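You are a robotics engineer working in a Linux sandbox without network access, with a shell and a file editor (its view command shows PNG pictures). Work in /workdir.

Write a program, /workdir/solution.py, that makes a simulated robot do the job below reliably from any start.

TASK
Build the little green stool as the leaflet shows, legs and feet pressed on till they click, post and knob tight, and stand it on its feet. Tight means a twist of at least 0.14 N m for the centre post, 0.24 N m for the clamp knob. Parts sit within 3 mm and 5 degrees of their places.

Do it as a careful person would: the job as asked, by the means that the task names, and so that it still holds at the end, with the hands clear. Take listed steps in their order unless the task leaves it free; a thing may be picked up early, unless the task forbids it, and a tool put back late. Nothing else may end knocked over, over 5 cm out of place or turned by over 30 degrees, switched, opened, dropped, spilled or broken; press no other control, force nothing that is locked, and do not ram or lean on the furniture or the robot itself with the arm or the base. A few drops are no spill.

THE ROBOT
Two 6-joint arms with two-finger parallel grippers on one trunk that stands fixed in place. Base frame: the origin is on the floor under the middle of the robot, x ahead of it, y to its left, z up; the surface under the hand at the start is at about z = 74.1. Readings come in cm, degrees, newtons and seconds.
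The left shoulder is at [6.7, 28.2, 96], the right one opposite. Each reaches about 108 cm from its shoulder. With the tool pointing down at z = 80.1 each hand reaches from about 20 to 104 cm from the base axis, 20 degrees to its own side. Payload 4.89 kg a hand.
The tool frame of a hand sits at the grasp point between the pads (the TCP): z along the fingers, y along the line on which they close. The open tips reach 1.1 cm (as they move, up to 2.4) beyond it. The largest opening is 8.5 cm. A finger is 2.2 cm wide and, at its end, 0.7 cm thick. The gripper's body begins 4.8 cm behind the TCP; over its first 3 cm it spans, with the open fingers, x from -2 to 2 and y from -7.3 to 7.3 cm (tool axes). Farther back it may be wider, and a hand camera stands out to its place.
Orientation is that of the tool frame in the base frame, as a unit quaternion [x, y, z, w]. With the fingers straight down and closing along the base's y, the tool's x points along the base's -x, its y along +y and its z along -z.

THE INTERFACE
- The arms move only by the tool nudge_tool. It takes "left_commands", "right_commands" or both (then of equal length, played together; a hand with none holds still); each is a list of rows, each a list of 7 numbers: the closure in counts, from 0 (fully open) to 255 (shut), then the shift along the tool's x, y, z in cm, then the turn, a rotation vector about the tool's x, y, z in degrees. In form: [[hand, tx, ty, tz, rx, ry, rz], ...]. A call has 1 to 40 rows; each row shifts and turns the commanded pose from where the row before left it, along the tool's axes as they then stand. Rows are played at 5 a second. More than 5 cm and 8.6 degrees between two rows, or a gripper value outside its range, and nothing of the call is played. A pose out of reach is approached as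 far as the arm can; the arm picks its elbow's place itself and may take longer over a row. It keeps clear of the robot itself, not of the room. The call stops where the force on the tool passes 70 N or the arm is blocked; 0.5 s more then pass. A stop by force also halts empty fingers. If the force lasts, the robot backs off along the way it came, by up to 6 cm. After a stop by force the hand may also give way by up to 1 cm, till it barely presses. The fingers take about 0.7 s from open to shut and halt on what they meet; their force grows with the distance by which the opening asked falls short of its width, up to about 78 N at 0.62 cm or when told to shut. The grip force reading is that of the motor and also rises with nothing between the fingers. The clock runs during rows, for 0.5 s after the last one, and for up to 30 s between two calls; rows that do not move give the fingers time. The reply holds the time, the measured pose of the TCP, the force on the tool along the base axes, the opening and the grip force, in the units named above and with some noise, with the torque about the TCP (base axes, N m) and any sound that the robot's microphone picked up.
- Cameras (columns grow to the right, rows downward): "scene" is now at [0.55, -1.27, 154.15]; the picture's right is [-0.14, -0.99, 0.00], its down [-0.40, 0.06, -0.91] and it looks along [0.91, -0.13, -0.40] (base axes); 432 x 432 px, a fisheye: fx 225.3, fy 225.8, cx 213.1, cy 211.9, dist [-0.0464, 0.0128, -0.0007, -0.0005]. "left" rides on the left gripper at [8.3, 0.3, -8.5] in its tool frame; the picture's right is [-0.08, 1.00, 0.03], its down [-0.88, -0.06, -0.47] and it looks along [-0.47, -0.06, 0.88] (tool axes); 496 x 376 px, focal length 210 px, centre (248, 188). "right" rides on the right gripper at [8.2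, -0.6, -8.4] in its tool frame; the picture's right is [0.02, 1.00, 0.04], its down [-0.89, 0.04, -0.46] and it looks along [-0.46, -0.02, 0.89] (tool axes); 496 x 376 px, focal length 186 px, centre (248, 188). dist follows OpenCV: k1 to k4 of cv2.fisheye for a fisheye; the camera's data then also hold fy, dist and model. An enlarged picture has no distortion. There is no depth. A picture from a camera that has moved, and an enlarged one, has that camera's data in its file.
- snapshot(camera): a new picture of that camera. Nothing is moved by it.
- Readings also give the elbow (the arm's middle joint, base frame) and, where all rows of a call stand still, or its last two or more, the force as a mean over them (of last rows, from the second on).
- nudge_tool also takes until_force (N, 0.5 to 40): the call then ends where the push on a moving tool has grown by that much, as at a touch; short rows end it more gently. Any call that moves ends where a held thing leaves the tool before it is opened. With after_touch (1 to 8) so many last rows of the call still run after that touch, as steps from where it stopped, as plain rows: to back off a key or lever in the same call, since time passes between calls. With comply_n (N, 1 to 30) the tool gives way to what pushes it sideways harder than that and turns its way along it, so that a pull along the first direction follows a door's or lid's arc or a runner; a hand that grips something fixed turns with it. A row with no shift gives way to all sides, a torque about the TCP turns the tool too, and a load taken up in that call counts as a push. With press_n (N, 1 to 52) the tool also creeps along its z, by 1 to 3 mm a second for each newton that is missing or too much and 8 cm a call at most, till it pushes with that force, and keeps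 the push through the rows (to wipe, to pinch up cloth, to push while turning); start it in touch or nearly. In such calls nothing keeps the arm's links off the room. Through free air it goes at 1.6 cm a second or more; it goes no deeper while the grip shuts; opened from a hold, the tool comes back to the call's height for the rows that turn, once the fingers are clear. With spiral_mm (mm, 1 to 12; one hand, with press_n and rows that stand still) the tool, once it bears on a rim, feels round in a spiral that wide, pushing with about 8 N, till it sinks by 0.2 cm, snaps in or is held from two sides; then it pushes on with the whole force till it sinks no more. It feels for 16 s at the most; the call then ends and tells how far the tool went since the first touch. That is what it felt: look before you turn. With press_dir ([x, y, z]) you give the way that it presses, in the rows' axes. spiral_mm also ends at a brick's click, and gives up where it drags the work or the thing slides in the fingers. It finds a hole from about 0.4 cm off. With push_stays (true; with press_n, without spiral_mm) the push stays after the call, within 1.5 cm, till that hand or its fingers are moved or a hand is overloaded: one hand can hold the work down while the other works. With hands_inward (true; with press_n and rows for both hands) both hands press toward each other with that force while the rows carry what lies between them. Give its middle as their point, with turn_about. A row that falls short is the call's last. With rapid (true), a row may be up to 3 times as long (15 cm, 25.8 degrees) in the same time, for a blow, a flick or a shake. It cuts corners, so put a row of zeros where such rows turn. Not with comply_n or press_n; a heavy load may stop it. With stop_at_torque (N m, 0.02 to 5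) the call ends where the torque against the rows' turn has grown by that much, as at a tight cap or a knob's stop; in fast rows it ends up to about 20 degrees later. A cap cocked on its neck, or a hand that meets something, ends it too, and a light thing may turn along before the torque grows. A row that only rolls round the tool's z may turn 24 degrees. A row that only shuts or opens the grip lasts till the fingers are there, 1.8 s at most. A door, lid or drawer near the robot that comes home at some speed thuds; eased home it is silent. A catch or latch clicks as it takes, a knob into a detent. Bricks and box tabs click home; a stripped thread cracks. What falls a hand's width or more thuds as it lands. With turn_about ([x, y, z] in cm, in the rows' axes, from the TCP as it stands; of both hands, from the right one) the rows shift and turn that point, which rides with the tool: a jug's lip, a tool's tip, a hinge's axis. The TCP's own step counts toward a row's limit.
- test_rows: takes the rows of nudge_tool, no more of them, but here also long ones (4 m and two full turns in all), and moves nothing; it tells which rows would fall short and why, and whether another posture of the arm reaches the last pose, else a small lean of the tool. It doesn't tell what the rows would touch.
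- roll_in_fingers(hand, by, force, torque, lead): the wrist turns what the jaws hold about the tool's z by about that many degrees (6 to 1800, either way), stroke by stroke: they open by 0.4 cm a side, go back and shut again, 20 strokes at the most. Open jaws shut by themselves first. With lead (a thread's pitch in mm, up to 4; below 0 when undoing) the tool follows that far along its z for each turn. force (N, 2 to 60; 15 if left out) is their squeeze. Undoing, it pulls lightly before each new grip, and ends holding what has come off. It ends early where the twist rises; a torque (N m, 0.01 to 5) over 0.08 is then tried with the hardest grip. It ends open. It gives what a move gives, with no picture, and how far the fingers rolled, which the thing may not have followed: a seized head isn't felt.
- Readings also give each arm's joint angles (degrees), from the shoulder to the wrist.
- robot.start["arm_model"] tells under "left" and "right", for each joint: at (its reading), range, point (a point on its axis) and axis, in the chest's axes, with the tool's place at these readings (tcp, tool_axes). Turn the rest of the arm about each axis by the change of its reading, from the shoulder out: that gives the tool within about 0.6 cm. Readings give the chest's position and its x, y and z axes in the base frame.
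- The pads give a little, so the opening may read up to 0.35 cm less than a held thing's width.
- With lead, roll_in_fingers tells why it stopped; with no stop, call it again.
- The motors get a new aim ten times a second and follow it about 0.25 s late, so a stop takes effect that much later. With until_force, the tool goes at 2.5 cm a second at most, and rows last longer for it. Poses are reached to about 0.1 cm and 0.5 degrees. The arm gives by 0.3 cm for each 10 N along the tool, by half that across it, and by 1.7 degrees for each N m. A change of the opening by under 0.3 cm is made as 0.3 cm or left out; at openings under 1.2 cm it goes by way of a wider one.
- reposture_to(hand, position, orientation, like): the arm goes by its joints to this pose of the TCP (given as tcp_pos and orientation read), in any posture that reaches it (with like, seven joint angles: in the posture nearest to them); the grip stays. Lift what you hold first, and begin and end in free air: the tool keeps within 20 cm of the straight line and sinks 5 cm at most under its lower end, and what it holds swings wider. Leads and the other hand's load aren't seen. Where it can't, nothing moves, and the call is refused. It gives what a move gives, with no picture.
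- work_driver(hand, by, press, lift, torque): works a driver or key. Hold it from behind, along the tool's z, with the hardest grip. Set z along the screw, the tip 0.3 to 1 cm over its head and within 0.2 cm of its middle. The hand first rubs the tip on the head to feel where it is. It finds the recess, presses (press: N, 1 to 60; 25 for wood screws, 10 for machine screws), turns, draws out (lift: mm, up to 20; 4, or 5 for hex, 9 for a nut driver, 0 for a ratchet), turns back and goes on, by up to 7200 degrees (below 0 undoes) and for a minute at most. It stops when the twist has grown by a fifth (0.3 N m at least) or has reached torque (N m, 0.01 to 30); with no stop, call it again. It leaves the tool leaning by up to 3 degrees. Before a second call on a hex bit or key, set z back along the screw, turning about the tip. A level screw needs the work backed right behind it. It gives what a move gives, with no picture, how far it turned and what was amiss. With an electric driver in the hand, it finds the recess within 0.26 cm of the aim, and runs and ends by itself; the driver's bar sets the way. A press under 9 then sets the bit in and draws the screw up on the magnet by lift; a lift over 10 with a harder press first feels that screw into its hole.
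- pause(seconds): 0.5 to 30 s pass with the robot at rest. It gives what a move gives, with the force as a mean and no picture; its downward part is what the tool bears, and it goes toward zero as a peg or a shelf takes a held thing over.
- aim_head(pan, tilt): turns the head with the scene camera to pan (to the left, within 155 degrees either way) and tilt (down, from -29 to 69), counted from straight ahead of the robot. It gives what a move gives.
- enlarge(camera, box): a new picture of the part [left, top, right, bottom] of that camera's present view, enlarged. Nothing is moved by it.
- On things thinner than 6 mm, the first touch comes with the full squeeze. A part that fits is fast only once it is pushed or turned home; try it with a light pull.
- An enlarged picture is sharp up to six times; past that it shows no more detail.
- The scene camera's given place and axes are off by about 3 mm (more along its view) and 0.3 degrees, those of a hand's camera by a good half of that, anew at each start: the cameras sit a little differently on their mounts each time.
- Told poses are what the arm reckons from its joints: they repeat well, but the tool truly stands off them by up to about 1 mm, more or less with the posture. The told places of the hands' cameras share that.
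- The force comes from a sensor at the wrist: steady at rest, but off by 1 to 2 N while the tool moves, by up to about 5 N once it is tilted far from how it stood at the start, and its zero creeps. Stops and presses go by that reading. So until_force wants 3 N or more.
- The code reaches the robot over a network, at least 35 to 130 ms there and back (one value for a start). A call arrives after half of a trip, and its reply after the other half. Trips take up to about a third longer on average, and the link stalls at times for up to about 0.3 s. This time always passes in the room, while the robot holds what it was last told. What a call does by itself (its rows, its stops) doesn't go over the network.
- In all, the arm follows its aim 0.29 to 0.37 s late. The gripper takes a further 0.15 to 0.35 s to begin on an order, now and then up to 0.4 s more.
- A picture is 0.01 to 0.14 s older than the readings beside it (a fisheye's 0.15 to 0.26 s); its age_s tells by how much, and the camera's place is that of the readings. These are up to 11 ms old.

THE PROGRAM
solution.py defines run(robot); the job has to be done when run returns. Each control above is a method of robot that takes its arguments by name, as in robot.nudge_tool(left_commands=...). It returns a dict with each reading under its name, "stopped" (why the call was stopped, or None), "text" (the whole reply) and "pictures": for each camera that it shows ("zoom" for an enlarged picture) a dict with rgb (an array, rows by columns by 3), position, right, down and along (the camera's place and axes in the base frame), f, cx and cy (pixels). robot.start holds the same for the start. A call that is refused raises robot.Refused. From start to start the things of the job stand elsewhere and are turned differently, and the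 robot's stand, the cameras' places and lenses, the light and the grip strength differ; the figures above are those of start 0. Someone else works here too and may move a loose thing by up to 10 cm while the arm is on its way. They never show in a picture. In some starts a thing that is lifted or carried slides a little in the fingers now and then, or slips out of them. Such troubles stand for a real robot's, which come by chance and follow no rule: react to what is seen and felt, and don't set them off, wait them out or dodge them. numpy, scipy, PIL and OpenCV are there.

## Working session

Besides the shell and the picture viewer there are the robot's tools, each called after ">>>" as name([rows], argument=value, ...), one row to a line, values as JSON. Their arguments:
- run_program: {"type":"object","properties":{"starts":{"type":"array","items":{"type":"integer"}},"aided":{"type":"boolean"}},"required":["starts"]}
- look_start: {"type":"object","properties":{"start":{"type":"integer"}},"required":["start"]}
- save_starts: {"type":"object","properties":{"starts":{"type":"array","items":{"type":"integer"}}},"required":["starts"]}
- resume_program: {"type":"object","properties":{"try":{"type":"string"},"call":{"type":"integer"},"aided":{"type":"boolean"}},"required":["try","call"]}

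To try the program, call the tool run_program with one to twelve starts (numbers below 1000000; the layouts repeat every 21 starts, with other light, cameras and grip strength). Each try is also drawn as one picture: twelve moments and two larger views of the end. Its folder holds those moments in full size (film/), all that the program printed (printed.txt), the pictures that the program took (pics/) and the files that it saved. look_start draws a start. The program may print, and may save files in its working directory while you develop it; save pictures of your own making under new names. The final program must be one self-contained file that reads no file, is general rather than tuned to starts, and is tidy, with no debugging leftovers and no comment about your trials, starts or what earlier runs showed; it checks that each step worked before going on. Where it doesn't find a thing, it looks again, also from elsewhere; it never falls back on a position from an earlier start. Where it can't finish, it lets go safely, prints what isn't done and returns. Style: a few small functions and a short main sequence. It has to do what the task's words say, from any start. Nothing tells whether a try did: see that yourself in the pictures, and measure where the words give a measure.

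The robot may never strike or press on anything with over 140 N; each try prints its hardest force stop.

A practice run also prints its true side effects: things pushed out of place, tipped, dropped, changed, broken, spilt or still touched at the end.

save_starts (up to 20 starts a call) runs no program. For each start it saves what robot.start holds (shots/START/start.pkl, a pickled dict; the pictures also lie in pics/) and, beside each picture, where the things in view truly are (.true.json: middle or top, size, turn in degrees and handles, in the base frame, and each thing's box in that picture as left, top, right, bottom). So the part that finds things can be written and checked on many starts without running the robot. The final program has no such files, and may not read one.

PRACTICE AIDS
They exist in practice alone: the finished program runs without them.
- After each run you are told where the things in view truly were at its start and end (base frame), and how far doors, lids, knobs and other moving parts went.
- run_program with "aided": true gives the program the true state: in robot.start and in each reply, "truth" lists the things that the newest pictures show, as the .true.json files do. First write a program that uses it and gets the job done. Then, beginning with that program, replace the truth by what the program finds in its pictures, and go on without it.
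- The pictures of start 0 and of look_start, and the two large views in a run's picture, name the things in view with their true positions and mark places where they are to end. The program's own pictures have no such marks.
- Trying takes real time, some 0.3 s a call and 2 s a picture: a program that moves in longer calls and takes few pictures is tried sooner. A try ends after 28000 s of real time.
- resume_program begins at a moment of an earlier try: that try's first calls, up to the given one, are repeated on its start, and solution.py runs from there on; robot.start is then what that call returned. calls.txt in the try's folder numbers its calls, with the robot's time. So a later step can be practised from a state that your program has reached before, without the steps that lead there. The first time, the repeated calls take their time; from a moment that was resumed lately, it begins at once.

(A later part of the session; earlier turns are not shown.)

```bash
cd /workdir && cat src/50_survey.py src/60_planning.py
```

```text
# ---------------------------------------------------------------- finding things

CELL = 1 / 3
GRID = np.stack(np.meshgrid(np.arange(48, 124, CELL), np.arange(-84, 72, CELL)), axis=-1)
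LYING = turn(Y, 90)
# The ways in which each kind may rest: its axes, the height of its middle over the table,
# the heights at which its colour shows, and the turns about the vertical to be tried.
RESTING = dict(
    seat=[(np.eye(3), 1.83, [1.8], range(0, 180, 6))],
    block=[(np.eye(3), 1.55, [3.1], range(-40, 41, 5))],
    brace=[(np.eye(3), h, [h + 0.3], range(0, 180, 4)) for h in (1.0, 2.2)],
    leg=[(LYING, 1.9, [1.9], range(0, 180, 9)), (np.eye(3), 7.6, [4, 7, 10, 13], [0])],
    post=[(LYING, 1.7, [1.7], range(0, 180, 15)), (np.eye(3), 4.0, [2, 4, 6], [0])],
    knob=[(np.eye(3), 1.4, [1.7], [0]), (LYING, 2.1, [2.1], range(0, 180, 30))],
    foot=[(np.eye(3), 1.6, [1.9], [0]), (LYING, 2.1, [2.1], range(0, 180, 30))])
TURNED_OVER = [(turn(X, 95.5), 9.0, [4, 9, 14], range(0, 360, 7)), (turn(Y, 95.5), 11.5, [4, 11, 18], range(0, 360, 7)),
               (turn(X, 180), 13.7, [14.5], range(0, 180, 6))]
ON_TABLE = (1.5, 1.5, 0.02, 0, 0, 5)


def ramp(value, low, high):
    return np.clip((value - low) / (high - low), 0, 1)


def likeness(colour, tint):
    """From 0 to 1, how well log colours, taken against the table's, match a part's."""
    red, green, blue = np.moveaxis(colour, -1, 0)
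    if tint is WHITE:
        return np.minimum(ramp(blue - red, 0.1, 0.28), ramp(green, -0.25, 0.1))
    if tint is BLACK:
        return np.minimum(ramp(blue - red, 0.15, 0.33), ramp(-green, 0.1, 0.45))
    return ramp(colour @ tint, *((0.1, 0.6) if tint is DARK else (0.4, 0.7)))


def footprint(bodies, corner=GRID[0, 0], shape=GRID.shape[:2]):
    mask = np.zeros(shape, 'f4')
    for body in bodies:
        cv2.fillConvexPoly(mask, cv2.convexHull(np.int32((body[:, :2] - corner) / CELL * 8)), 1, shift=3)
    return mask


def template(part):
    """Counts a colour for the part inside its footprint, and against it in a band round that."""
    half = int(np.abs(np.vstack(part.bodies())[:, :2]).max() / CELL) + 6
    inside = footprint(part.bodies(), -half * CELL, (2 * half + 1,) * 2)
    band = np.abs(ndimage.distance_transform_edt(1 - inside) - 3) < 1.6
    return (inside / inside.sum() - 0.7 * band / band.sum()).astype('f4')


def seat_doubt(seat):
    """How far off the seat may be as it rests on the table, in its own axes."""
    up = np.abs(np.round(seat.pose[2, :3]))
    return np.append(1.5 - 1.48 * up, 8 * up + 0.5 * (1 - up[2]))


def settled(seat, table):
    """The seat or stool, brought to rest on the table on the face that is nearest to being down."""
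    up = np.round(seat.pose[2, :3] / np.abs(seat.pose[2, :3]).max() * 0.51)
    up = seat.pose[:3, :3] @ (up - 0.096 * Z * (up[2] == 0))
    level = seat.carried(pose(seat.centre, turn(np.cross(up, Z), angle(up, Z))) @ pose(-seat.centre))
    return level.carried(pose((table - np.vstack(level.solids())[:, 2].min()) * Z))


def stud_shows(post, views):
    """How strongly the views show a grey, ridged stud at the post's upper end."""
    line, total = post.point(np.outer(np.linspace(7.2, 8.7, 20), Z)), 0.0
    for view in views:
        aside = 0.7 * unit(np.cross(post.axis, post.middle - view.told[:3, 3]))
        pixels = view.project(np.array([line - aside, line, line + aside]))
        colour = np.log(view.sample(view.rgb, pixels) + 8)
        sign = colour @ (-1, 0, 1) + 2 * np.abs(np.gradient(colour[..., 1], axis=1))
        shown = view.sample(view.clear * (1 - view.cover(post.bodies())), pixels).min(0)
        total += shown @ np.clip((sign[1] - sign[::2]).min(0), 0, 0.4)
    return total


def refined(part, views, reach=1.2):
    """A loose part fitted to the views, whichever way round or up suits them."""
    if part.kind in ('seat', 'leaflet', 'block'):
        return fit(part, views, seat_doubt(part), reach)
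    doubt = dict(brace=(5, 5, 5), foot=(15, 15, 0), knob=(15, 15, 0)).get(part.kind, (8, 8, 0))
    ways = [part, part.reversed()] if part.kind == 'leg' else [part]
    if part.kind in ('foot', 'knob') and not part.upright:
        ways.append(part.at(pose(part.middle - (LENGTH[part.kind] / 2 + 0.3) * Z)))
    along = 0.1 if part.kind == 'leg' and part.upright else 1
    best = max((fit(way, views, (1, 1, along, *doubt), reach) for way in ways),
               key=lambda way: way.quality + 0.1 * way.upright)
    if part.kind == 'post' and stud_shows(best.reversed(), views) > stud_shows(best, views):
        best.pose = best.reversed().pose
    return best


def gap(a, b):
    """The least distance between two parts' axes."""
    a, b = (p.point(np.outer(np.linspace(0.1, 0.9, 12), Z) * LENGTH[p.kind]) for p in (a, b))
    return np.linalg.norm(a[:, None] - b, axis=2).min()


class Survey:
    """Views of the table from several places, and the search in them."""

    def __init__(self, views, table, scale):
        self.views, self.table, self.scale, self.colours = views, table, scale, []
        for view in views:
            colour = np.log(view.rgb + 8)
            level, seen = (image[90:-75, 45:-75] for image in self.level(view, colour, 0))
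            self.colours.append(colour - np.median(level[seen] if seen.any() else colour[0], axis=0))

    def level(self, view, image, height):
        """A view's image as a map of a plane above the table, and where the view sees that plane."""
        pixels = view.project(np.dstack([GRID, np.full(GRID.shape[:2], self.table + height)]))
        return view.sample(image, pixels), view.sample(view.clear, pixels) > 0.99

    def agreed(self, images, heights):
        """A map of the least that the views' images show at these heights."""
        levels = [self.level(view, image, h) for view, image in zip(self.views, images) for h in heights]
        return np.min([np.where(seen, image, 2) for image, seen in levels], axis=0) % 2

    def guesses(self, kind, known=(), more=()):
        """Rough poses at which all views show the kind's colour in its shape, the best first."""
        images, found, scale = [likeness(colour, TINT[kind]) for colour in self.colours], [], self.scale
        tops = {part.kind: footprint(part.bodies() if part.kind == 'table' else part.solids()[:1]) for part in known}
        low = cv2.erode(tops.get('table', np.ones(GRID.shape[:2])), np.ones((45, 5))) * (GRID[..., 0] < 113)
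        high = cv2.dilate(tops.get('block', 0) + tops.get('seat', 0 * low), np.ones((9, 9)))
        for (axes, middle, heights, yaws), (rise, allowed) in itertools.product([*RESTING[kind], *more],
                                                                                ((0, low), (2, high))):
            if not allowed.any() or rise and middle > 7:
                continue
            shown = self.agreed(images, np.add(heights, rise))
            parts = [Part(kind, pose(axes=turn(Z, yaw) @ axes) @ pose(-Z * LENGTH[kind] / 2 * scale), scale)
                     for yaw in yaws]
            scores = np.array([cv2.filter2D(shown, -1, template(p), borderType=cv2.BORDER_CONSTANT) for p in parts])
            best = cv2.GaussianBlur(scores.max(0), (0, 0), 0.7)
            for i, j in np.argwhere((best * allowed > 0.22) & (best == ndimage.maximum_filter(best, 7))):
                part = parts[scores[:, i, j].argmax()]
                found.append((best[i, j], part.at(moved(part.pose, [*GRID[i, j], self.table + middle + rise]))))
        return sorted(found, key=lambda guess: -guess[0])

    def sweep(self, kind, near, xs, ys, yaws, rate):
        """A flat, four-sided thing: the pose at which the steps in colour across its edges rate best."""
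        corners = SHAPE[kind][0]
        sides = np.roll(corners, -1, axis=0) - corners
        edge = corners + sides * np.linspace(0.04, 0.96, 20)[:, None, None]
        inward = unit(np.roll(sides, -1, axis=0))
        pairs = np.concatenate([edge + 0.8 * inward, edge - 1.0 * inward]).reshape(-1, 3)
        places, rated = box(near[0] + np.array(xs), near[1] + np.array(ys), [self.table]), []
        for yaw in yaws:
            score = 0
            for view, colour in zip(self.views, self.colours):
                pixels = view.project(places[:, None] + pairs @ turn(Z, yaw).T)
                inner, outer = np.split(view.sample(np.dstack([colour, view.clear]), pixels), 2, axis=1)
                score += rate((inner - outer)[..., :3] * (inner[..., 3:] + outer[..., 3:] > 1.98))
            rated.append((score.max(), yaw, score.argmax()))
        _, yaw, index = max(rated)
        return Part(kind, pose(places[index], turn(Z, yaw)), 1.0)

    def surroundings(self, centre):
        """The leaflet, the table and the two cardboard inserts: the flat tray and the block with holes."""
        def lighter(steps):
            return np.clip(steps @ (-0.6, 0, 1.4), -0.1, 0.3).mean(1)

        def warmer(steps):
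            return np.clip(steps @ (1.6, 0, -1.2), -0.2, 0.4).mean(1)

        def different(steps):
            steps = np.clip(steps @ np.array([(1, -1, 0), (0, 0.25, 0), (0, -0.7, 0.7)]).T, -0.05, 0.05)
            return np.linalg.norm(steps.mean(1), axis=1) + 0.5 * np.linalg.norm(steps, axis=2).mean(1)

        leaflet = self.sweep('leaflet', centre, range(10, 30), range(-15, 16), range(-21, 22, 3), lighter)
        leaflet = refined(leaflet, self.views, 2.0)
        table = self.sweep('table', leaflet.point(-44 * X), range(-7, 8), range(-12, 13), range(-16, 17), warmer)
        self.hide([leaflet])
        block = self.find('block', 1, [table])
        side = -1 if block and block[0].middle[1] < centre[1] else 1
        tray = self.sweep('tray', table.point([20, -32 * side, 0]), range(-10, 12), range(-10, 11), range(-30, 31, 4),
                          different)
        return [leaflet, table, tray] + block

    def hide(self, parts):
        for view in self.views:
            view.hide([body for part in parts for body in part.bodies() + part.trim()])

    def find_seat(self, last):
        """The seat with all that is fitted to it: where it was last, or else anywhere."""
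        seat = refined(last, self.views, 1.5)
        if seat.quality < 0.5:
            whole = len(last.fitted) == sum(map(len, STEPS.values()))
            ways = [last.at(pose(guess.middle, turn(Z, yaw)) @ moved(guess.pose, -guess.middle))
                    for _, guess in self.guesses('seat', more=TURNED_OVER * whole)[:8] for yaw in (0, 180)]
            ways = [refined(way, self.views, 2.0) for way in ways if whole or way.pose[:3, 0] @ last.pose[:3, 0] > 0]
            seat = max([seat] + ways, key=lambda way: way.quality)
        if seat.quality < 0.3:
            raise Failed('the seat is not to be seen')
        self.hide([seat])
        return seat

    def find(self, kind, count, known):
        """Up to count things of this kind. What is found is hidden from the further search."""
        guesses = self.guesses(kind, known)[:4 * count + 5] if count else []
        fitted = [(score, refined(part, self.views)) for score, part in guesses]
        found = []
        for score, part in sorted(fitted, key=lambda pair: -pair[0] * pair[1].quality):
            if len(found) < count and all(gap(part, other) > 1.9 for other in found):
                part = refined(part, self.views, 0.6) if found else part
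                part.score = score * part.quality
                if score * part.quality > 0.1:
                    found.append(part)
                    self.hide([part] * (kind != 'block'))
        return found

# ---------------------------------------------------------------- planning

TIPS = 2.26
# For a grip from above: the heights of the fingertips and of the grip's middle on the part.
GRIP = dict(seat=(2.45, 3.2), brace=(0.2, 0.8), post=(4.4, 6.0), leg=(9.8, 12.0), knob=(0.4, 1.2), foot=(0.35, 1.3))
WIDTH = dict(seat=4.05, brace=3.9, post=2.55, leg=3.0, knob=3.35, foot=3.35)
SLACK = 1.8
SLANT = dict(seat=0, brace=25, post=10, leg=25, knob=10, foot=27)


def cheapest(options, surcharge, wanted):
    """Of options (cost, ...), the one whose cost and surcharge add up to the least."""
    best, least = None, np.inf
    for cost, *option in sorted(options, key=lambda option: option[0]):
        if cost >= least:
            break
        cost += surcharge(*option)
        if cost < least:
            best, least = option, cost
    if best is None:
        raise Failed(f'there is no way to {wanted}')
    return best


class Obstacles:
    """Things to keep clear of."""

    def __init__(self, parts):
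        self.hulls = [np.unique(ConvexHull(body).equations.round(5), axis=0).T
                      for part in parts for body in part.solids()]

    def cost(self, balls):
        margin = min(((balls[:, :3] @ hull[:3] + hull[3]).max(1) - balls[:, 3]).min() for hull in self.hulls)
        return 5 * max(1 - margin, 0) ** 2 if margin > -0.8 else np.inf

    def arm_cost(self, arm, poses, width):
        """What it costs an arm to pass through these poses: nothing where it has room."""
        if not all(arm.reaches(T, 0.3) for T in poses):
            return np.inf
        rolls = np.array([arm.posture(T)[0][3] for T in poses])
        if np.any(np.abs(np.diff(rolls)) > 120):
            return np.inf
        return np.abs(rolls).max() / 600 + self.cost(np.vstack([arm.balls(T, width) for T in poses]))


def straight_grasps(part):
    """Ways to take a part from straight above: cost, the grip's middle, how far the tips may go past it."""
    kind = part.kind
    if not part.upright:
        down = np.cross(part.axis, np.cross(part.axis, Z))
        shares = (0.3, 0.17, 0.4, 0.5, 0.7, 0.87) if kind in ('leg', 'post') else (0.45,)
        return [(3 * abs(share - 0.3) + 0.2 * (way > 0),
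                 pose(part.point(share * LENGTH[kind] * Z), frame(down, way * part.axis)), WIDTH[kind] / 2 - 0.25)
                for share in shares for way in (-1, 1)]
    part, (tips, middle) = part if part.axis[2] > 0 else part.reversed(), GRIP[kind]
    spots = [(0, (0, 0), yaw) for yaw in range(0, 360, 180 if kind == 'brace' else 20) if kind != 'seat']
    spots += [(1, socket, yaw) for socket in SOCKETS for yaw in heading(socket) + np.arange(-45, 315, 45)
              if kind == 'seat' or kind == 'brace' and abs(turn(Z, yaw)[:2, 1] @ socket) < 1]
    return [(cost, pose(part.point([*spot, middle]), part.pose[:3, :3] @ turn(Z, yaw) @ DOWN), middle - tips)
            for cost, spot, yaw in spots]


def grasps(part):
    """Ways to close on a part, straight, slanted, skewed or from one side: cost, the tool's pose, the opening."""
    found, straight, rod = [], straight_grasps(part), part.kind in ('leg', 'post') and not part.upright
    variants = [(0, aside) for aside in (0, 0.55, -0.55)] + rod * [(0, 1.2), (0, -1.2), (22, 0), (-22, 0), (42, 0), (-42, 0)]
    for pitch, lean, (skew, aside) in itertools.product((0, 9, -9, 20, -20, 32, -32, 44, -44),
                                                        (0, 8, -8, 16, -16) if rod else (0,), variants):
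        R = turn(Z, skew) @ turn(Y, pitch) @ turn(X, lean)
        width = WIDTH[part.kind] + SLACK + abs(skew) / 14
        dip = np.abs(R[2, :2]) @ (1.1, width / 2 + 0.7)
        found += [(cost + abs(pitch) / 15 + abs(lean) / 8 + abs(skew) / 7 + 2.5 * aside ** 2,
                   middle @ pose(axes=R) @ pose([0, aside, (depth - dip) / R[2, 2] - TIPS]), width)
                  for cost, middle, depth in straight if depth - dip > (0.35 if rod else 0.15)]
    return found


def gripped(part, T):
    """The part in the tool's frame, once the pads have brought it to their middle."""
    held = part.carried(inverse(T))
    if part.kind in ('seat', 'brace'):
        return held
    along, axis = (1.5 * Z - held.pose[:3, 3]) @ held.axis, unit(held.axis * (1, 0, 1))
    return held.at(pose((held.pose[:3, 3] + along * held.axis) * (1, 0, 1) - along * axis, frame(axis, Y)))


def fitting_poses(held, place):
    """Poses of the tool that bring what it holds to a place on the seat."""
    return [place @ pose(axes=turn(Z, yaw)) @ inverse(held.pose)
            for yaw in range(0, 360, 180 if held.kind == 'brace' else 15)]


def can_fit(arm, held, places):
    spare = 1 + 0.85 * angle(held.axis, -Z) * (held.kind in ('post', 'knob'))
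    centred = held.kind != 'brace' or np.hypot(*held.middle[:2]) < 2
    return centred and angle(held.axis, -Z) < SLANT[held.kind] and any(
        arm.reaches(moved(T, 5 * Z), spare) for place in places for T in fitting_poses(held, place))


def second_grasps(held):
    """Poses, in this tool's frame, in which the other hand can take the part over.

    It takes a part held crosswise by its upper end, and a part held by its lower end crosswise.
    """
    slant, width, options = angle(held.axis, -Z), WIDTH[held.kind], []
    if 57 < slant < 125:
        tips, middle = GRIP[held.kind]
        options = [backed(pose(held.point(middle * Z), frame(-held.axis, Y) @ turn(Y, pitch)), tips - middle + TIPS + out)
                   for pitch in (0, 18, -18) for out in (0, 0.4, 0.8)]
    elif slant > 150:
        options = [backed(pose(held.point(share * LENGTH[held.kind] * Z), frame(np.cross(held.axis, Y), held.axis)), 1.2)
                   for share in (0.5, 0.65)]
    own = hand_balls(np.eye(4), width)

    def room(other):
        return (np.linalg.norm(own[:, None, :3] - other[:, :3], axis=2) - own[:, 3:] - other[:, 3]).min()

    return [T for T in options if room(hand_balls(T, width + SLACK)) > 0]


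def choose_grasp(arms, parts, things, places):
    """One of the parts, and an arm, a pose and an opening to take it with, so that it is soon ready to be fitted."""
    obstacles = {part: Obstacles([thing for thing in things if thing is not part]) for part in parts}

    def surcharge(part, arm, T, width):
        cost = obstacles[part].arm_cost(arm, [moved(T, 0.9 * Z), backed(T, 4), backed(T, 7.5)], width)
        if cost == np.inf or not places:
            return cost
        held = gripped(part, T)
        if can_fit(arm, held, places):
            return cost
        swung = held.carried(moved(T, Z)).point(np.outer((0, 0.5, 1), Z) * LENGTH[part.kind])
        cost += obstacles[part].cost(np.insert(swung, 3, 0.5, axis=1))
        return cost + (1 if any(can_fit(arm.other, gripped(held, second), places) for second in second_grasps(held)) else 6)

    present = {arm: arm.pose for arm in arms}
    options = [(cost + np.hypot(*(T[:2, 3] - arm.base[:2])) / 50 + min(np.abs(T - present[arm])[:3, :3].max(), 0.3),
                part, arm, T, width) for part in parts for cost, T, width in grasps(part) for arm in arms]
    return cheapest(options, surcharge, f'take a {parts[0].kind}')


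class Landing(Obstacles):
    """The bare part of the table, as a place to set things down on."""

    SPOTS = GRID[::3, ::3]

    def __init__(self, parts):
        super().__init__(parts)
        table = next(part for part in parts if part.kind == 'table')
        top = footprint(table.bodies())
        bare = top * (1 - footprint([body for part in parts if part is not table for body in part.solids()]))
        self.free, self.inland = (CELL * ndimage.distance_transform_edt(area)[::3, ::3] for area in (bare, top))
        self.height = table.middle[2]

    def distance(self, point):
        return np.linalg.norm(self.SPOTS - point[:2], axis=2)

    def put(self, part, spot, lift=0.0):
        rise = self.height + lift - np.vstack(part.solids())[:, 2].min()
        return part.carried(pose([*(spot - part.centre[:2]), rise]))

    def places(self, part, toll):
        """Good places for the part as it is turned, each with its cost; toll is a map of further costs."""
        shape = footprint(self.put(part, (0, 0)).solids(), -18, (109, 109))
        room = cv2.erode(self.free, np.uint8(shape[::3, ::3]))
        cost = toll + 6 * ramp(room, 6, 0) ** 2 + 0.1 * np.maximum(22 - self.inland, 0) + 1e3 * (room < 1.2)
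        return [(cost[i, j], self.put(part, self.SPOTS[i, j]))
                for i, j in np.argwhere((cost < 1e3) & (cost == ndimage.minimum_filter(cost, 3)))]


def choose_spot(arm, others):
    """The pose of the tool that sets its load down on a free spot in good reach of both arms."""
    held, landing, options, (left, right) = arm.held, Landing(others), [], arm.rig.arms
    up = -held.axis * np.sign(held.axis[2]) if held.upright else held.axis * held.axis[2] - Z
    for yaw in range(0, 360, 10):
        axes = turn(Z, yaw) @ frame(up, X).T
        part = held.carried(pose(axes=axes))
        sockets = SOCKETS @ part.pose[:3, :2].T if held.kind == 'seat' else [0]
        toll = sum(weight * np.maximum(landing.distance(shoulder) - 84, 0)
                   for weight, shoulder in [(0.25, left.base)] + [(0.4, right.base - socket) for socket in sockets])
        toll += landing.distance(held.carried(arm.pose).centre) / 50 + angle(axes[:, 0], arm.pose[:3, 0]) / 150
        options += [(cost, there.pose @ inverse(held.pose)) for cost, there in landing.places(part, toll)]
    return cheapest(options, lambda T: landing.arm_cost(arm, [moved(T, Z), moved(T, 5 * Z)], WIDTH[held.kind] + SLACK),
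                    f'set the {held.kind} down')[0]


def choose_quarter_turn(arms, stool, others):
    """An arm, and the poses in which it takes the stool by a leg and turns it onto its side, or from there upright."""
    landing, options, up, first = Landing(others), [], stool.pose[2, :3], stool.axis[2] > 0.5
    toll = landing.distance(stool.centre) / 15

    def tool_poses(grip, tumble, yaw, end, lift):
        steps = [landing.put(stool.at(pose(axes=turn(Z, f * yaw) @ stool.pose[:3, :3] @ turn(tumble[0], f * tumble[1]))),
                             ((1 - f) * stool.centre + f * end.centre)[:2], lift) for f in np.linspace(0, 1, 13)]
        return [step.pose @ grip for step in [stool, *steps, end]]

    def surcharge(arm, grip, *course):
        poses = tool_poses(grip, *course)
        cost = landing.arm_cost(arm, [backed(poses[0], 5), *poses, backed(poses[-1], 5)], 5)
        corners = np.vstack(stool.at(inverse(grip)).solids())[::5]
        return cost if cost == np.inf else cost + landing.cost(
            np.insert(np.vstack([placed(T, corners) for T in poses[1:-1]]), 3, 0.8, axis=1))

    for side, yaw in itertools.product((Y, -Y) if first else [np.round(up * (1, 1, 0))], range(-150, 151, 30)):
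        new_up = side - 0.096 * Z if first else -Z
        tumble, along = (np.cross(new_up, up), angle(new_up, up)), -unit(side + (0.577 if first else -0.577) * Z)
        grips = [backed(pose(np.array([*socket, 5.9 if first else 6.5]) * stool.scale, frame(along, Z)), 1.1)
                 for socket in SOCKETS if socket @ side[:2] > 0]
        ends = landing.places(stool.at(pose(axes=turn(Z, yaw) @ stool.pose[:3, :3] @ turn(*tumble))), toll)
        options += [(cost + abs(yaw) / 100 + lift / 2 + np.linalg.norm(end.centre - arm.base) / 50,
                     arm, grip, tumble, yaw, end, lift)
                    for (cost, end), arm, grip, lift in itertools.product(ends, arms, grips, (2, 5)) if cost < 9]
    arm, *plan = cheapest(options, surcharge, 'turn the stool over')
    return arm, tool_poses(*plan)
```

```bash
cd /workdir && cat src/70_bench.py src/80_steps.py
```

```text
# ---------------------------------------------------------------- the bench

VANTAGES = (82, 24, 108), (70, 34, 112), (88, 17, 112)
ROUGH = (2, 2, 1, 0, 0, 5)


class Bench:
    """What is known of the table and the things on it, and the looks that keep it up to date."""

    def __init__(self, rig):
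        rig.call('aim_head', pan=0, tilt=42)
        self.rig, self.arms, self.vantages = rig, rig.arms, itertools.cycle(VANTAGES)
        self.scene, self.eyes = Camera(rig, 'scene'), {arm: Camera(rig, arm.name, arm) for arm in rig.arms}
        self.centre, self.table = np.array([82.0, -7.0, 75.0]), 74.1
        self.seat, self.fixed, self.loose = None, [], []

    @property
    def others(self):
        return self.fixed + self.loose

    @property
    def things(self):
        carried = any(arm.held and arm.held.kind == 'seat' for arm in self.arms)
        return self.others + ([] if carried or not self.seat else [self.seat])

    def vacant(self, kind):
        return [at for at in STEPS[kind] if (kind, at) not in self.seat.fitted]

    def place(self, at):
        return pose(self.seat.point(at), self.seat.pose[:3, :3])

    def headroom(self, arm, goal):
        """The height at which a hand and its load pass over all that is on the way."""
        way, top, hang = arm.way(goal), self.table + (4 if self.fixed else 17), 0
        course = np.array([T[:2, 3] for T in way])
        for body in (body for part in self.things if part.kind != 'leaflet' for body in part.solids()):
            if np.linalg.norm(body[:, None, :2] - course, axis=2).min() < 22:
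                top = max(top, body[:, 2].max())
        for T in way:
            lows = [hand_balls(T, arm.width) @ (0, 0, 1, -1)]
            lows += [body[:, 2] for body in arm.held.carried(T).solids()] if arm.held else []
            hang = max(hang, T[2, 3] - np.concatenate(lows).min())
        return top + hang + 2

    def travel(self, goals):
        goals = {arm: goal for arm, goal in goals.items() if np.abs(arm.pose - goal).max() > 0.2}
        if goals:
            self.rig.travel(goals, max(self.headroom(arm, goal) for arm, goal in goals.items()))

    def go(self, arm, goal):
        """Takes one hand to a pose, with the other out of its way."""
        if np.linalg.norm((arm.pose - goal)[:3, 3]) < 3 and np.abs(arm.pose - goal)[:3, :3].max() < 0.25:
            return arm.move(goal)
        self.travel({arm.other: arm.other.rest})
        self.travel({arm: goal})

    def park(self):
        self.travel({arm: arm.rest for arm in self.arms})

    def overview(self, vantage):
        """Views of the whole table, from the head and from both hands."""
        self.park()
        (x, y, z), middle = vantage, self.centre[1]
        views = [self.scene.look([80, middle + 27 * arm.side, self.table], 33) for arm in self.arms]
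        self.rig.left.width = self.rig.right.width = OPEN
        self.travel({arm: arm.drawn_in(pose([x, middle + y * arm.side, z], frame(0.45 * arm.side * Y - Z, arm.side * Y)))
                     for arm in self.arms})
        return views + [eye.look() for eye in self.eyes.values()]

    def circle(self, point):
        """Views of a point from all round."""
        views = []
        for arm, yaws in zip(self.arms, ((70, -70), (-110, 0, 110))):
            for yaw in yaws:
                self.go(arm, arm.drawn_in(pose(point, turn(Z, yaw)) @ pose([-6, 0, 20 if yaw else 26], DOWN)))
                views.append(self.eyes[arm].look())
        return views

    def feel_table(self):
        """The table's height, from a touch on one of the seat's sockets."""
        obstacles = Obstacles(self.others)
        poses = [pose(self.seat.point([*socket, 3.6]) + TIPS * Z, turn(Z, yaw) @ DOWN)
                 for socket in SOCKETS for yaw in range(0, 360, 30)]
        arm, T = cheapest([(np.linalg.norm(T[:3, 3] - arm.base) / 20, arm, T) for T in poses for arm in self.arms],
                          lambda arm, T: obstacles.arm_cost(arm, [T, backed(T, 3)], 3), 'touch the seat')
        arm.width = 3.0
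        self.go(arm, backed(T, 2.5))
        if not arm.feel(backed(T, -1.2), 5, 0.2):
            raise Failed('the seat was not felt where it was seen')
        height = self.table + arm.pose[2, 3] - T[2, 3]
        arm.move(backed(T, 4))
        return height

    def calibrate(self):
        """Finds the seat, and by it the parts' size, the table's height and the cameras' errors."""
        views = self.overview(next(self.vantages))
        guesses = Survey(views, self.table, 1.0).guesses('seat')
        if not guesses:
            raise Failed('the seat is not to be seen')
        seat = fit(guesses[0][1], views, ROUGH, 1.5, calibrate=True)
        views += self.circle(seat.middle)
        seat = fit(seat, views, ROUGH, calibrate=True)
        if seat.quality < 0.5:
            raise Failed('the views of the seat do not agree')
        self.seat, self.centre, self.table = seat, seat.middle, seat.pose[2, 3]
        self.survey(VANTAGES[0])
        self.table = seat.pose[2, 3] = self.feel_table()
        self.seat = fit(seat, views, ON_TABLE, 0.6, calibrate=True)
        self.survey(VANTAGES[0])

    def survey(self, vantage=None):
        """Finds everything on the table anew."""
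        search = Survey(self.overview(vantage or next(self.vantages)), self.table, self.seat.scale)
        self.seat = search.find_seat(self.seat)
        self.fixed, self.loose = search.surroundings(self.centre), []
        for kind in ('brace', 'leg', 'post', 'knob', 'foot'):
            self.loose += search.find(kind, len(self.vacant(kind)), self.things)

    def find(self, kind):
        """The loose parts of a kind; they are looked for from several places if none is known."""
        for _ in VANTAGES:
            parts = [part for part in self.things if part.kind == kind]
            if parts:
                return parts
            self.survey()
        raise Failed(f'no {kind} is to be seen')

    def inspect(self, arm, part, grasp):
        """Two close looks at a part, on the way to taking it."""
        views, radius = [], 2.5 + np.linalg.norm(np.vstack(part.bodies()) - part.centre, axis=1).max()
        aside = backed(grasp, 14) @ pose(6 * Y * np.sign((arm.base - grasp[:3, 3]) @ grasp[:3, 1]))
        aside = arm.drawn_in(moved(aside, max(self.headroom(arm, aside) - aside[2, 3], 0) * Z))
        for T in (aside, backed(grasp, 7.5)):
            self.go(arm, T)
            views.append(self.eyes[arm].look(part.centre, radius))
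        seen = refined(part, views, 1.3)
        if fit(seen, views[1:], np.full(6, 0.02), 0.2).quality < 0.3:
            raise Failed(f'the {part.kind} is no longer where it was seen')
        self.seat, *self.loose = (seen if known is part else known for known in [self.seat] + self.loose)
        return seen

    def review_load(self, arm, helpers=()):
        """Looks at how the load lies in the fingers."""
        load = arm.held.carried(arm.pose)
        radius = 2 + np.linalg.norm(np.vstack(load.bodies()) - load.centre, axis=1).max()
        views = [camera.look(load.centre, radius) for camera in (self.eyes[arm], self.scene, *helpers)]
        doubt = (0.3, 0.3, 0.3, 3, 3, 3) if load.kind in ('seat', 'brace') else (0.03, 0.3, 0.3, 3, 0.2, 0)
        seen = fit(load, views, doubt, 1.0)
        if seen.quality > 0.25:
            arm.held = seen.carried(inverse(arm.pose))

    def review_seat(self, arm):
        """Looks at where the seat is now, past a hand and its load."""
        views = [self.eyes[arm].look(), self.scene.look(self.seat.centre, 18)]
        for view in views:
            view.hide(arm.held.carried(arm.pose).solids() if arm.held else [])
        seat = fit(self.seat, views, seat_doubt(self.seat), 1.5)
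        if seat.quality < 0.3:
            raise Failed('the seat is no longer where it was seen')
        self.seat = seat


# ---------------------------------------------------------------- handling

def close_on(arm, part):
    """Shuts the fingers, and checks by their opening that they have the part."""
    held, opening = gripped(part, arm.pose), arm.grip()
    if not -1.1 < opening - WIDTH[part.kind] < 0.6:
        raise Failed(f'the {arm.name} hand missed the {part.kind}')
    return held


def pick(bench, kind, places=()):
    """Lifts a part of this kind off the table, and returns the arm that holds it."""
    part, arm, T, width = choose_grasp(bench.arms, bench.find(kind), bench.things, places)
    arm.width = max(width, 6.5)
    part = bench.inspect(arm, part, T)
    part, arm, T, width = choose_grasp(bench.arms, [part], bench.things, places)
    arm.width = width
    bench.go(arm, backed(T, 7.5))
    arm.move(backed(T, 5.5 if part.upright and LENGTH[kind] > 5 else 3.7))
    arm.tare()
    if arm.feel(T, 5, 0.4):
        if np.linalg.norm((arm.pose - T)[:3, 3]) > 0.7 and not part.upright:
            arm.feel(T, 12)
        arm.ease()
        if np.linalg.norm((arm.pose - T)[:3, 3]) > 1.0:
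            raise Failed(f'the fingers met something beside the {kind}')
    arm.held = close_on(arm, part)
    bench.loose = [other for other in bench.loose if other is not part]
    arm.move(arm.drawn_in(moved(arm.pose, 4 * Z)), step=1.2)
    return arm


def lower(arm, T):
    """Lowers the load till the table bears it, lets go and draws back. Returns it as it then lies."""
    arm.tare()
    arm.feel(moved(T, -0.8 * Z), 4 + 3 * (arm.held.kind == 'seat'), 0.2)
    part = arm.held.carried(arm.pose)
    arm.release()
    arm.move(backed(arm.pose, 5))
    return part


def set_down(bench, arm):
    T = choose_spot(arm, bench.things)
    bench.go(arm, moved(T, 2.5 * Z))
    part = lower(arm, T)
    if part.kind == 'seat':
        bench.seat = settled(part, bench.table)
    else:
        bench.loose.append(part)


def meeting(bench, giver, second):
    """The giver's pose for a hand-over in the middle, with both hands leaning inward alike."""
    own = frame(Z + second[:3, 2], Z - second[:3, 2])
    T = pose([76, 0, bench.table], frame(-Z, -giver.side * Y) @ own.T) @ pose(-second[:3, 3] / 2)
    return moved(T, (bench.headroom(giver, T) - T[2, 3]) * Z)


def hand_over(bench, giver, places):
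    """Passes the load to the other hand, which takes it from another side."""
    taker = giver.other

    def second_grasp():
        options = [(0.1 * rank + 3 * (not can_fit(taker, gripped(giver.held, T), places)), T)
                   for rank, T in enumerate(second_grasps(giver.held))]
        return cheapest(options, lambda T: 0, f'hand the {giver.held.kind} over')[0]

    def taking_pose():
        T = giver.pose @ second_grasp()
        return min((T, T @ pose(axes=turn(Z, 180))), key=lambda T: abs(taker.posture(T)[0][3]))

    bench.go(giver, meeting(bench, giver, second_grasp()))
    taker.width = WIDTH[giver.held.kind] + SLACK
    bench.rig.travel({taker: backed(taking_pose(), 9)})
    bench.review_load(giver, [bench.eyes[taker]])
    T = taking_pose()
    taker.move(backed(T, 5.5))
    if taker.feel(T, 8, 0.5):
        raise Failed('the hands did not meet as planned')
    taker.held = close_on(taker, giver.held.carried(giver.pose))
    giver.release()
    giver.move(backed(giver.pose, 6))
    return taker


def fetch(bench, kind):
    """Gets a part of this kind into a hand, held so that it can be fitted."""
    places = [bench.place(at) for at in bench.vacant(kind)]
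    arm = pick(bench, kind, places)
    for _ in range(5):
        bench.review_load(arm)
        if can_fit(arm, arm.held, places):
            return arm
        if second_grasps(arm.held):
            arm = hand_over(bench, arm, places)
        else:
            set_down(bench, arm)
            arm = pick(bench, kind, places)
    raise Failed(f'no good hold on the {kind} was found')


# ---------------------------------------------------------------- fitting

# How far above its place a part first meets what it goes onto, and the twist that makes it tight (N m).
LEAD = dict(post=1.25, leg=3.2, brace=6.25, knob=1.0, foot=1.45)
TIGHT = dict(post=0.14, knob=0.24)
STROKE = 320


def line_up(bench, arm, at):
    """Holds the load just over its place, after a look at both. Returns the tool's pose with the load home."""
    kind, obstacles = arm.held.kind, Obstacles(bench.things)

    def preference(T):
        if kind in TIGHT:
            return abs(arm.posture(T)[0][3] - arm.side * STROKE / 2) / 30
        return angle(T[:3, 0], (bench.seat.middle - T[:3, 3]) * (1, 1, 0)) / 90 * (kind != 'brace')

    def surcharge(T):
        return obstacles.arm_cost(arm, [moved(T, Z), moved(T, (LEAD[kind] + 1.5) * Z)], WIDTH[kind] + SLACK)

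    def best(cost):
        return cheapest([(cost(T), T) for T in fitting_poses(arm.held, bench.place(at))], surcharge, f'fit the {kind}')[0]

    bench.go(arm, moved(best(preference), (LEAD[kind] + 1.5) * Z))
    bench.review_load(arm)
    bench.review_seat(arm)
    home = best(lambda T: angle(T[:3, 0], arm.pose[:3, 0]))
    arm.move(moved(home, (LEAD[kind] + 0.7) * Z))
    arm.tare()
    return home


def enter(arm, home):
    """Lowers the load, feels round for the way in if it stops on a rim, and tells whether it went in."""
    rim = home[2, 3] + LEAD[arm.held.kind] - min(1.2, 0.4 * LEAD[arm.held.kind])
    arm.feel(moved(home, -0.3 * Z), 5, 0.25)
    if arm.pose[2, 3] > rim:
        arm.press(12, spiral_mm=6)
    return arm.pose[2, 3] < rim


def stroke(arm, tight):
    """Turns the load clockwise as far as the wrist goes, and tells whether it has come tight."""
    spin, about = -arm.held.axis, arm.held.middle.tolist()
    count = int(np.clip((arm.side * arm.posture(arm.pose)[0][3] + STROKE / 2) / 8, 1, 40))
    if not arm.press(10, [arm.row(spin=8 * spin)] * count, turn_about=about, stop_at_torque=tight):
        return False
    for force in (10, 18, 30):
        arm.press(force, [arm.row()] * 2 + [arm.row(spin=spin)] * 2 + [arm.row()] * 3, turn_about=about)
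        if arm.strain[1] > 1.3 * tight + 0.08:
            return True
    return False


def regrip(arm):
    """Lets go, turns the wrist back and takes the part anew from straight above."""
    part = arm.held.carried(arm.pose)
    part = part.at(pose(part.pose[:3, 3]))
    T = pose(part.point(GRIP[part.kind][0] * Z) + TIPS * Z, frame(-Z, arm.pose[:3, 0]))
    arm.release()
    arm.move(T, *arm.rolls(T, arm.side * STROKE / 2))
    arm.tare()
    arm.held = close_on(arm, part)


def screw_on(arm, home):
    """Screws the load on till it is tight. The push holds the seat from turning along."""
    kind, seated = arm.held.kind, arm.held.carried(home).middle[2]
    if kind == 'knob':
        arm.feel(home, 4, 0.2)
    elif not enter(arm, home):
        return False
    for count in range(14):
        tight = stroke(arm, TIGHT[kind])
        if count == 0 and not arm.pull():
            return False
        arm.ease()
        if tight and arm.held.carried(arm.pose).middle[2] < seated + 0.4:
            arm.release()
            return True
        regrip(arm)
    raise Failed(f'the {kind} does not come tight')


def press_on(arm, home):
    """Presses the load on till it clicks: in the fingers first, then with their tips on its top."""
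    clicks = arm.rig.clicks
    if not enter(arm, home):
        return False
    arm.press(30)
    arm.ease()
    part, grasp = arm.held.carried(arm.pose), arm.pose
    arm.release()
    if arm.rig.clicks > clicks:
        return True
    edge = [-np.clip(8 * grasp[2, 0], -1, 1), 0, tip_reach(0)]
    top = moved(grasp, part.point(LENGTH[part.kind] * Z) - placed(grasp, edge))
    arm.move(moved(top, 1.2 * Z))
    arm.grip()
    arm.feel(moved(top, -Z))
    arm.press(52)
    if arm.rig.clicks == clicks:
        arm.rise(-0.45)
    arm.ease()
    if arm.rig.clicks > clicks:
        return True
    arm.move(moved(top, 1.2 * Z))
    arm.grip(WIDTH[part.kind] + SLACK)
    arm.feel(grasp)
    arm.held = close_on(arm, part)
    if arm.pull():
        arm.release()
    return not arm.held


def lay_on(arm, home):
    """Lowers the brace over the legs, lets go, and presses on two of its arms to feel that it is down."""
    brace = arm.held.carried(home)
    if not enter(arm, home):
        return False
    arm.ease()
    arm.release()
    ways = [pose(brace.point(LENGTH['brace'] * Z) + tip_reach(arm.width) * Z,
                 frame(-Z, np.cross(brace.pose[:3, :2] @ socket, Z))) for socket in SOCKETS]
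    top = min(ways, key=lambda T: abs(arm.posture(T)[0][3] - 0.9 * arm.posture(arm.pose)[0][3]))
    height = arm.pose[2, 3] + 2.5
    arm.move(moved(arm.pose, 2.5 * Z), moved(top, (height - top[2, 3]) * Z))
    arm.feel(moved(top, -0.6 * Z), 15)
    if abs(arm.pose[2, 3] - top[2, 3]) > 0.4:
        raise Failed('the brace does not lie on the post')
    arm.ease()
    return True


FASTEN = dict(post=screw_on, leg=press_on, brace=lay_on, knob=screw_on, foot=press_on)


def mount(bench, kind):
    """Fetches one part and fits it, at the vacant place that the other arm would reach worst."""
    arm = fetch(bench, kind)
    at = max((at for at in bench.vacant(kind) if can_fit(arm, arm.held, [bench.place(at)])),
             key=lambda at: np.linalg.norm(bench.seat.point(at) - arm.other.base))
    for _ in range(3):
        done = FASTEN[kind](arm, line_up(bench, arm, at))
        bench.seat.fitted += ((kind, at),) * done
        arm.ease()
        arm.move(moved(arm.pose, (5 if done else 1.5) * Z))
        if done:
            return
    raise Failed(f'the {kind} did not go on')


def bring_near(bench):
    """Moves the seat into better reach, if its sockets are too far to be worked on from above."""
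    if max(np.hypot(*(bench.seat.point(at) - bench.rig.right.base)[:2]) for at in STEPS['leg']) > 85:
        set_down(bench, pick(bench, 'seat'))


def quarter_turn(bench):
    """Takes the stool by a leg and turns it a quarter of the way over."""
    arm, poses = choose_quarter_turn(bench.arms, bench.seat, bench.others)
    arm.width = WIDTH['leg'] + SLACK
    bench.go(arm, backed(poses[0], 5))
    if arm.feel(poses[0], 6, 0.5) or abs(arm.grip() - WIDTH['leg']) > 0.5:
        raise Failed(f"the {arm.name} hand missed the stool's leg")
    arm.held = bench.seat.carried(inverse(arm.pose))
    arm.move(*poses[1:-1], step=1.0)
    bench.seat = settled(lower(arm, poses[-1]), bench.table)
    bench.survey(VANTAGES[0])


# ---------------------------------------------------------------- the job

def recover(bench):
    """After a mishap: frees the hands, sets down what they hold, and looks at everything anew."""
    for arm in bench.arms:
        if not arm.held or arm.reading('opening') < 1:
            arm.release()
            if arm.pose[2, 3] < bench.table + 35:
                arm.move(arm.drawn_in(backed(arm.pose, 6)))
    for arm in bench.arms:
        if arm.held:
            set_down(bench, arm)
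    if bench.seat:
        bench.survey()


def persist(bench, step, *arguments):
    """Does a step, and tries it again after a mishap."""
    for attempt in range(6):
        try:
            if attempt:
                recover(bench)
            return step(bench, *arguments)
        except Failed as mishap:
            print(f'Mishap: {mishap}.')
    raise Failed('too many mishaps')


def run(robot):
    bench = Bench(Rig(robot))
    try:
        persist(bench, Bench.calibrate)
        persist(bench, bring_near)
        for kind in STEPS:
            while bench.vacant(kind):
                persist(bench, mount, kind)
        while bench.seat.axis[2] > -0.9:
            persist(bench, quarter_turn)
        print('The stool is built and stands on its feet.')
    except Failed:
        print('Not done.')
    bench.park()
```

```bash
cd /workdir && cat src/90_debug.py; cat b.sh c.sh; ls; ls runs | tail -20
```

```text
import time as _time
_LOG = open('log.txt', 'w')
np.set_printoptions(precision=2, suppress=True, linewidth=220)
def log(*a): print(*a, file=_LOG, flush=True)
_call = Rig.call
_T0 = _time.time()
def _logged(s, name, **k):
    s.n = getattr(s, 'n', 0) + 1
    r = _call(s, name, **k)
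    extra = [l for l in r['text'].split('\n') if l and not l.startswith(('t:', 'left_', 'right_', 'left joints', 'right joints', 'chest', 'head pan'))]
    if name in ('snapshot', 'enlarge'):
        log('  #%d' % s.n, name, k['camera'])
    else:
        hs = [h for h in ('left', 'right') if h + '_commands' in k or k.get('hand') == h]
        log('  #%d' % s.n, 't%.0f' % r.get('t', 0), {a: b for a, b in k.items() if 'commands' not in a and a != 'press_dir'} or '',
            *[f"{h[0].upper()}{len(k.get(h+'_commands',[]))} {r[h+'_tcp_pos']} F{r[h+'_contact_force']} Mz{r[h+'_moment'][2]} op{r[h+'_opening']}/{r[h+'_gripper_force']:.0f} q7={r[h+'_joint angles'][6]:.0f}" for h in hs],
            *[e[:160].split('; the commanded')[0] for e in extra])
    return r
Rig.call = _logged
_NAMES={'leg':'stool leg','post':'centre post','knob':'clamp knob','foot':'rubber foot','brace':'cross brace','seat':'stool seat'}
_TH={}
_l2=Rig.call
def _keep(s,name,**k):
    r=_l2(s,name,**k)
    if name in('snapshot','enlarge'):
        th=r.get('truth') or [];th=th['things'] if isinstance(th,dict) else th
        _TH.setdefault('l',[]).extend(th)
    else:_TH['l']=[]
    return r
Rig.call=_keep
def _err(p):
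    m=p.middle+p.axis*.95*p.scale*(p.kind=='post');ts=[t for t in _TH.get('l',[]) if t['name']==_NAMES.get(p.kind)]
    s=f'{p.kind} {p.middle} ax{p.axis} q{p.quality:.2f}'
    if ts:
        t=min(ts,key=lambda t:np.linalg.norm(m-t['centre']));s+=f" ERR{m-t['centre']} tilt{angle(p.axis,Z):.0f}/{t['tilt']}"
        if p.kind in('seat','brace'):s+=f" yaw{(heading(p.pose[:3,0])-t['yaw']+90)%180-90:.1f}"
    return s
def _wrap(owner,name,after=None):
    f=owner[name] if isinstance(owner,dict) else getattr(owner,name)
    def w(*a,**k):
        if not after:log('==',name,*[x for x in a if isinstance(x,str)],'real %.0f'%(_time.time()-_T0))
        r=f(*a,**k)
        if after:after(r,*a)
        return r
    if isinstance(owner,dict):owner[name]=w
    else:setattr(owner,name,w)
_G=globals();_LF=[None]
for _n in 'mount pick set_down hand_over line_up quarter_turn recover'.split():_wrap(_G,_n)
def _draw(r,p,views,*a):_LF[0]=(r,views)
_wrap(_G,'fit',_draw)
def _save(b,tag,parts,views):
    ims=[]
    for v in views:
        im=np.clip(v.rgb[:,:,::-1]*1.2,0,255).astype('u1').copy()
        cv2.drawContours(im,cv2.findContours((v.clear<.5).astype('u1'),cv2.RETR_LIST,1)[0],-1,(255,255,0),1)
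        for p in parts:
            for u in v.project(v.outline(p.bodies(),v.clear)[0]):cv2.circle(im,tuple(np.int32(u*8+4)),6,(255,0,255),-1,shift=3)
        ims.append(cv2.resize(im,(im.shape[1]*376//im.shape[0],376)))
    cv2.imwrite(f'v{b.rig.n:04d}_{tag}.jpg',np.hstack(ims))
def _rl(r,b,arm,*a):
    log('LOAD',_err(_LF[0][0]),'held',arm.held.pose[:3,3],arm.held.axis);_save(b,'load',[_LF[0][0]],_LF[0][1])
_wrap(Bench,'review_load',_rl)
def _rs(r,b,*a):log('SEAT',_err(b.seat));_save(b,'seat',[b.seat],_LF[0][1])
_wrap(Bench,'review_seat',_rs)
def _in(r,b,*a):log('SEEN',_err(r),'q2 %.2f'%_LF[0][0].quality);_save(b,'seen',[r],_LF[0][1])
_wrap(Bench,'inspect',_in)
def _sv(r,b,*a):
    log('SURVEY table %.2f scale %.3f'%(b.table,b.seat.scale),*['\n     '+_err(p) for p in [b.seat]+b.loose]);_save(b,'survey',b.fixed,_LF[0][1])
_wrap(Bench,'survey',_sv)
_wrap(_G,'choose_grasp',lambda r,*a:log('GRASP',r[1].name,r[0].kind,r[2][:3,3],r[2][:3,2],'w%.1f'%r[3],'held',gripped(r[0],r[2]).pose[:3,3]))
_wrap(_G,'line_up',lambda r,*a:log('HOME',r[:3,3]))
_print=print
def print(*a,**k):
    _print(*a,**k)
    if not k:log('PRINT',*a)
cd /workdir; cat src/[1-9]*.py > solution.py; python -c "import ast;ast.parse(open('solution.py').read())"
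sed -e "s/'turn_about': \[[^]]*\],\? \?//" -e 's/  */ /g' -e 's/(right hand)//;s/(left hand)//' -e 's/the force on the tool changed by as much as was asked/touch/' -e 's/the torque grew by the amount asked/torque/' -e "s/'//g" | grep -v 'enlarge\|snapshot' | cut -c1-${1:-200}
b.sh
c.sh
dev.py
ds.py
exp
mont.py
ortho0.py
pics
runs
shots
show.sh
solution.py
src
start0
summ.py
summ.txt
t1.py
t10.py
t11.py
t12.py
t2.py
t3.py
t4.py
t5.py
t6.py
t7.py
t8.py
t9.py
vt.py
017_start30
017_start31
017_start32
017_start33
017_start34
017_start35
017_start36
017_start37
018_start38
018_start39
018_start40
018_start41
018_start42
018_start43
018_start45
018_start46
019_start0
019_start1
019_start14
019_start5
```

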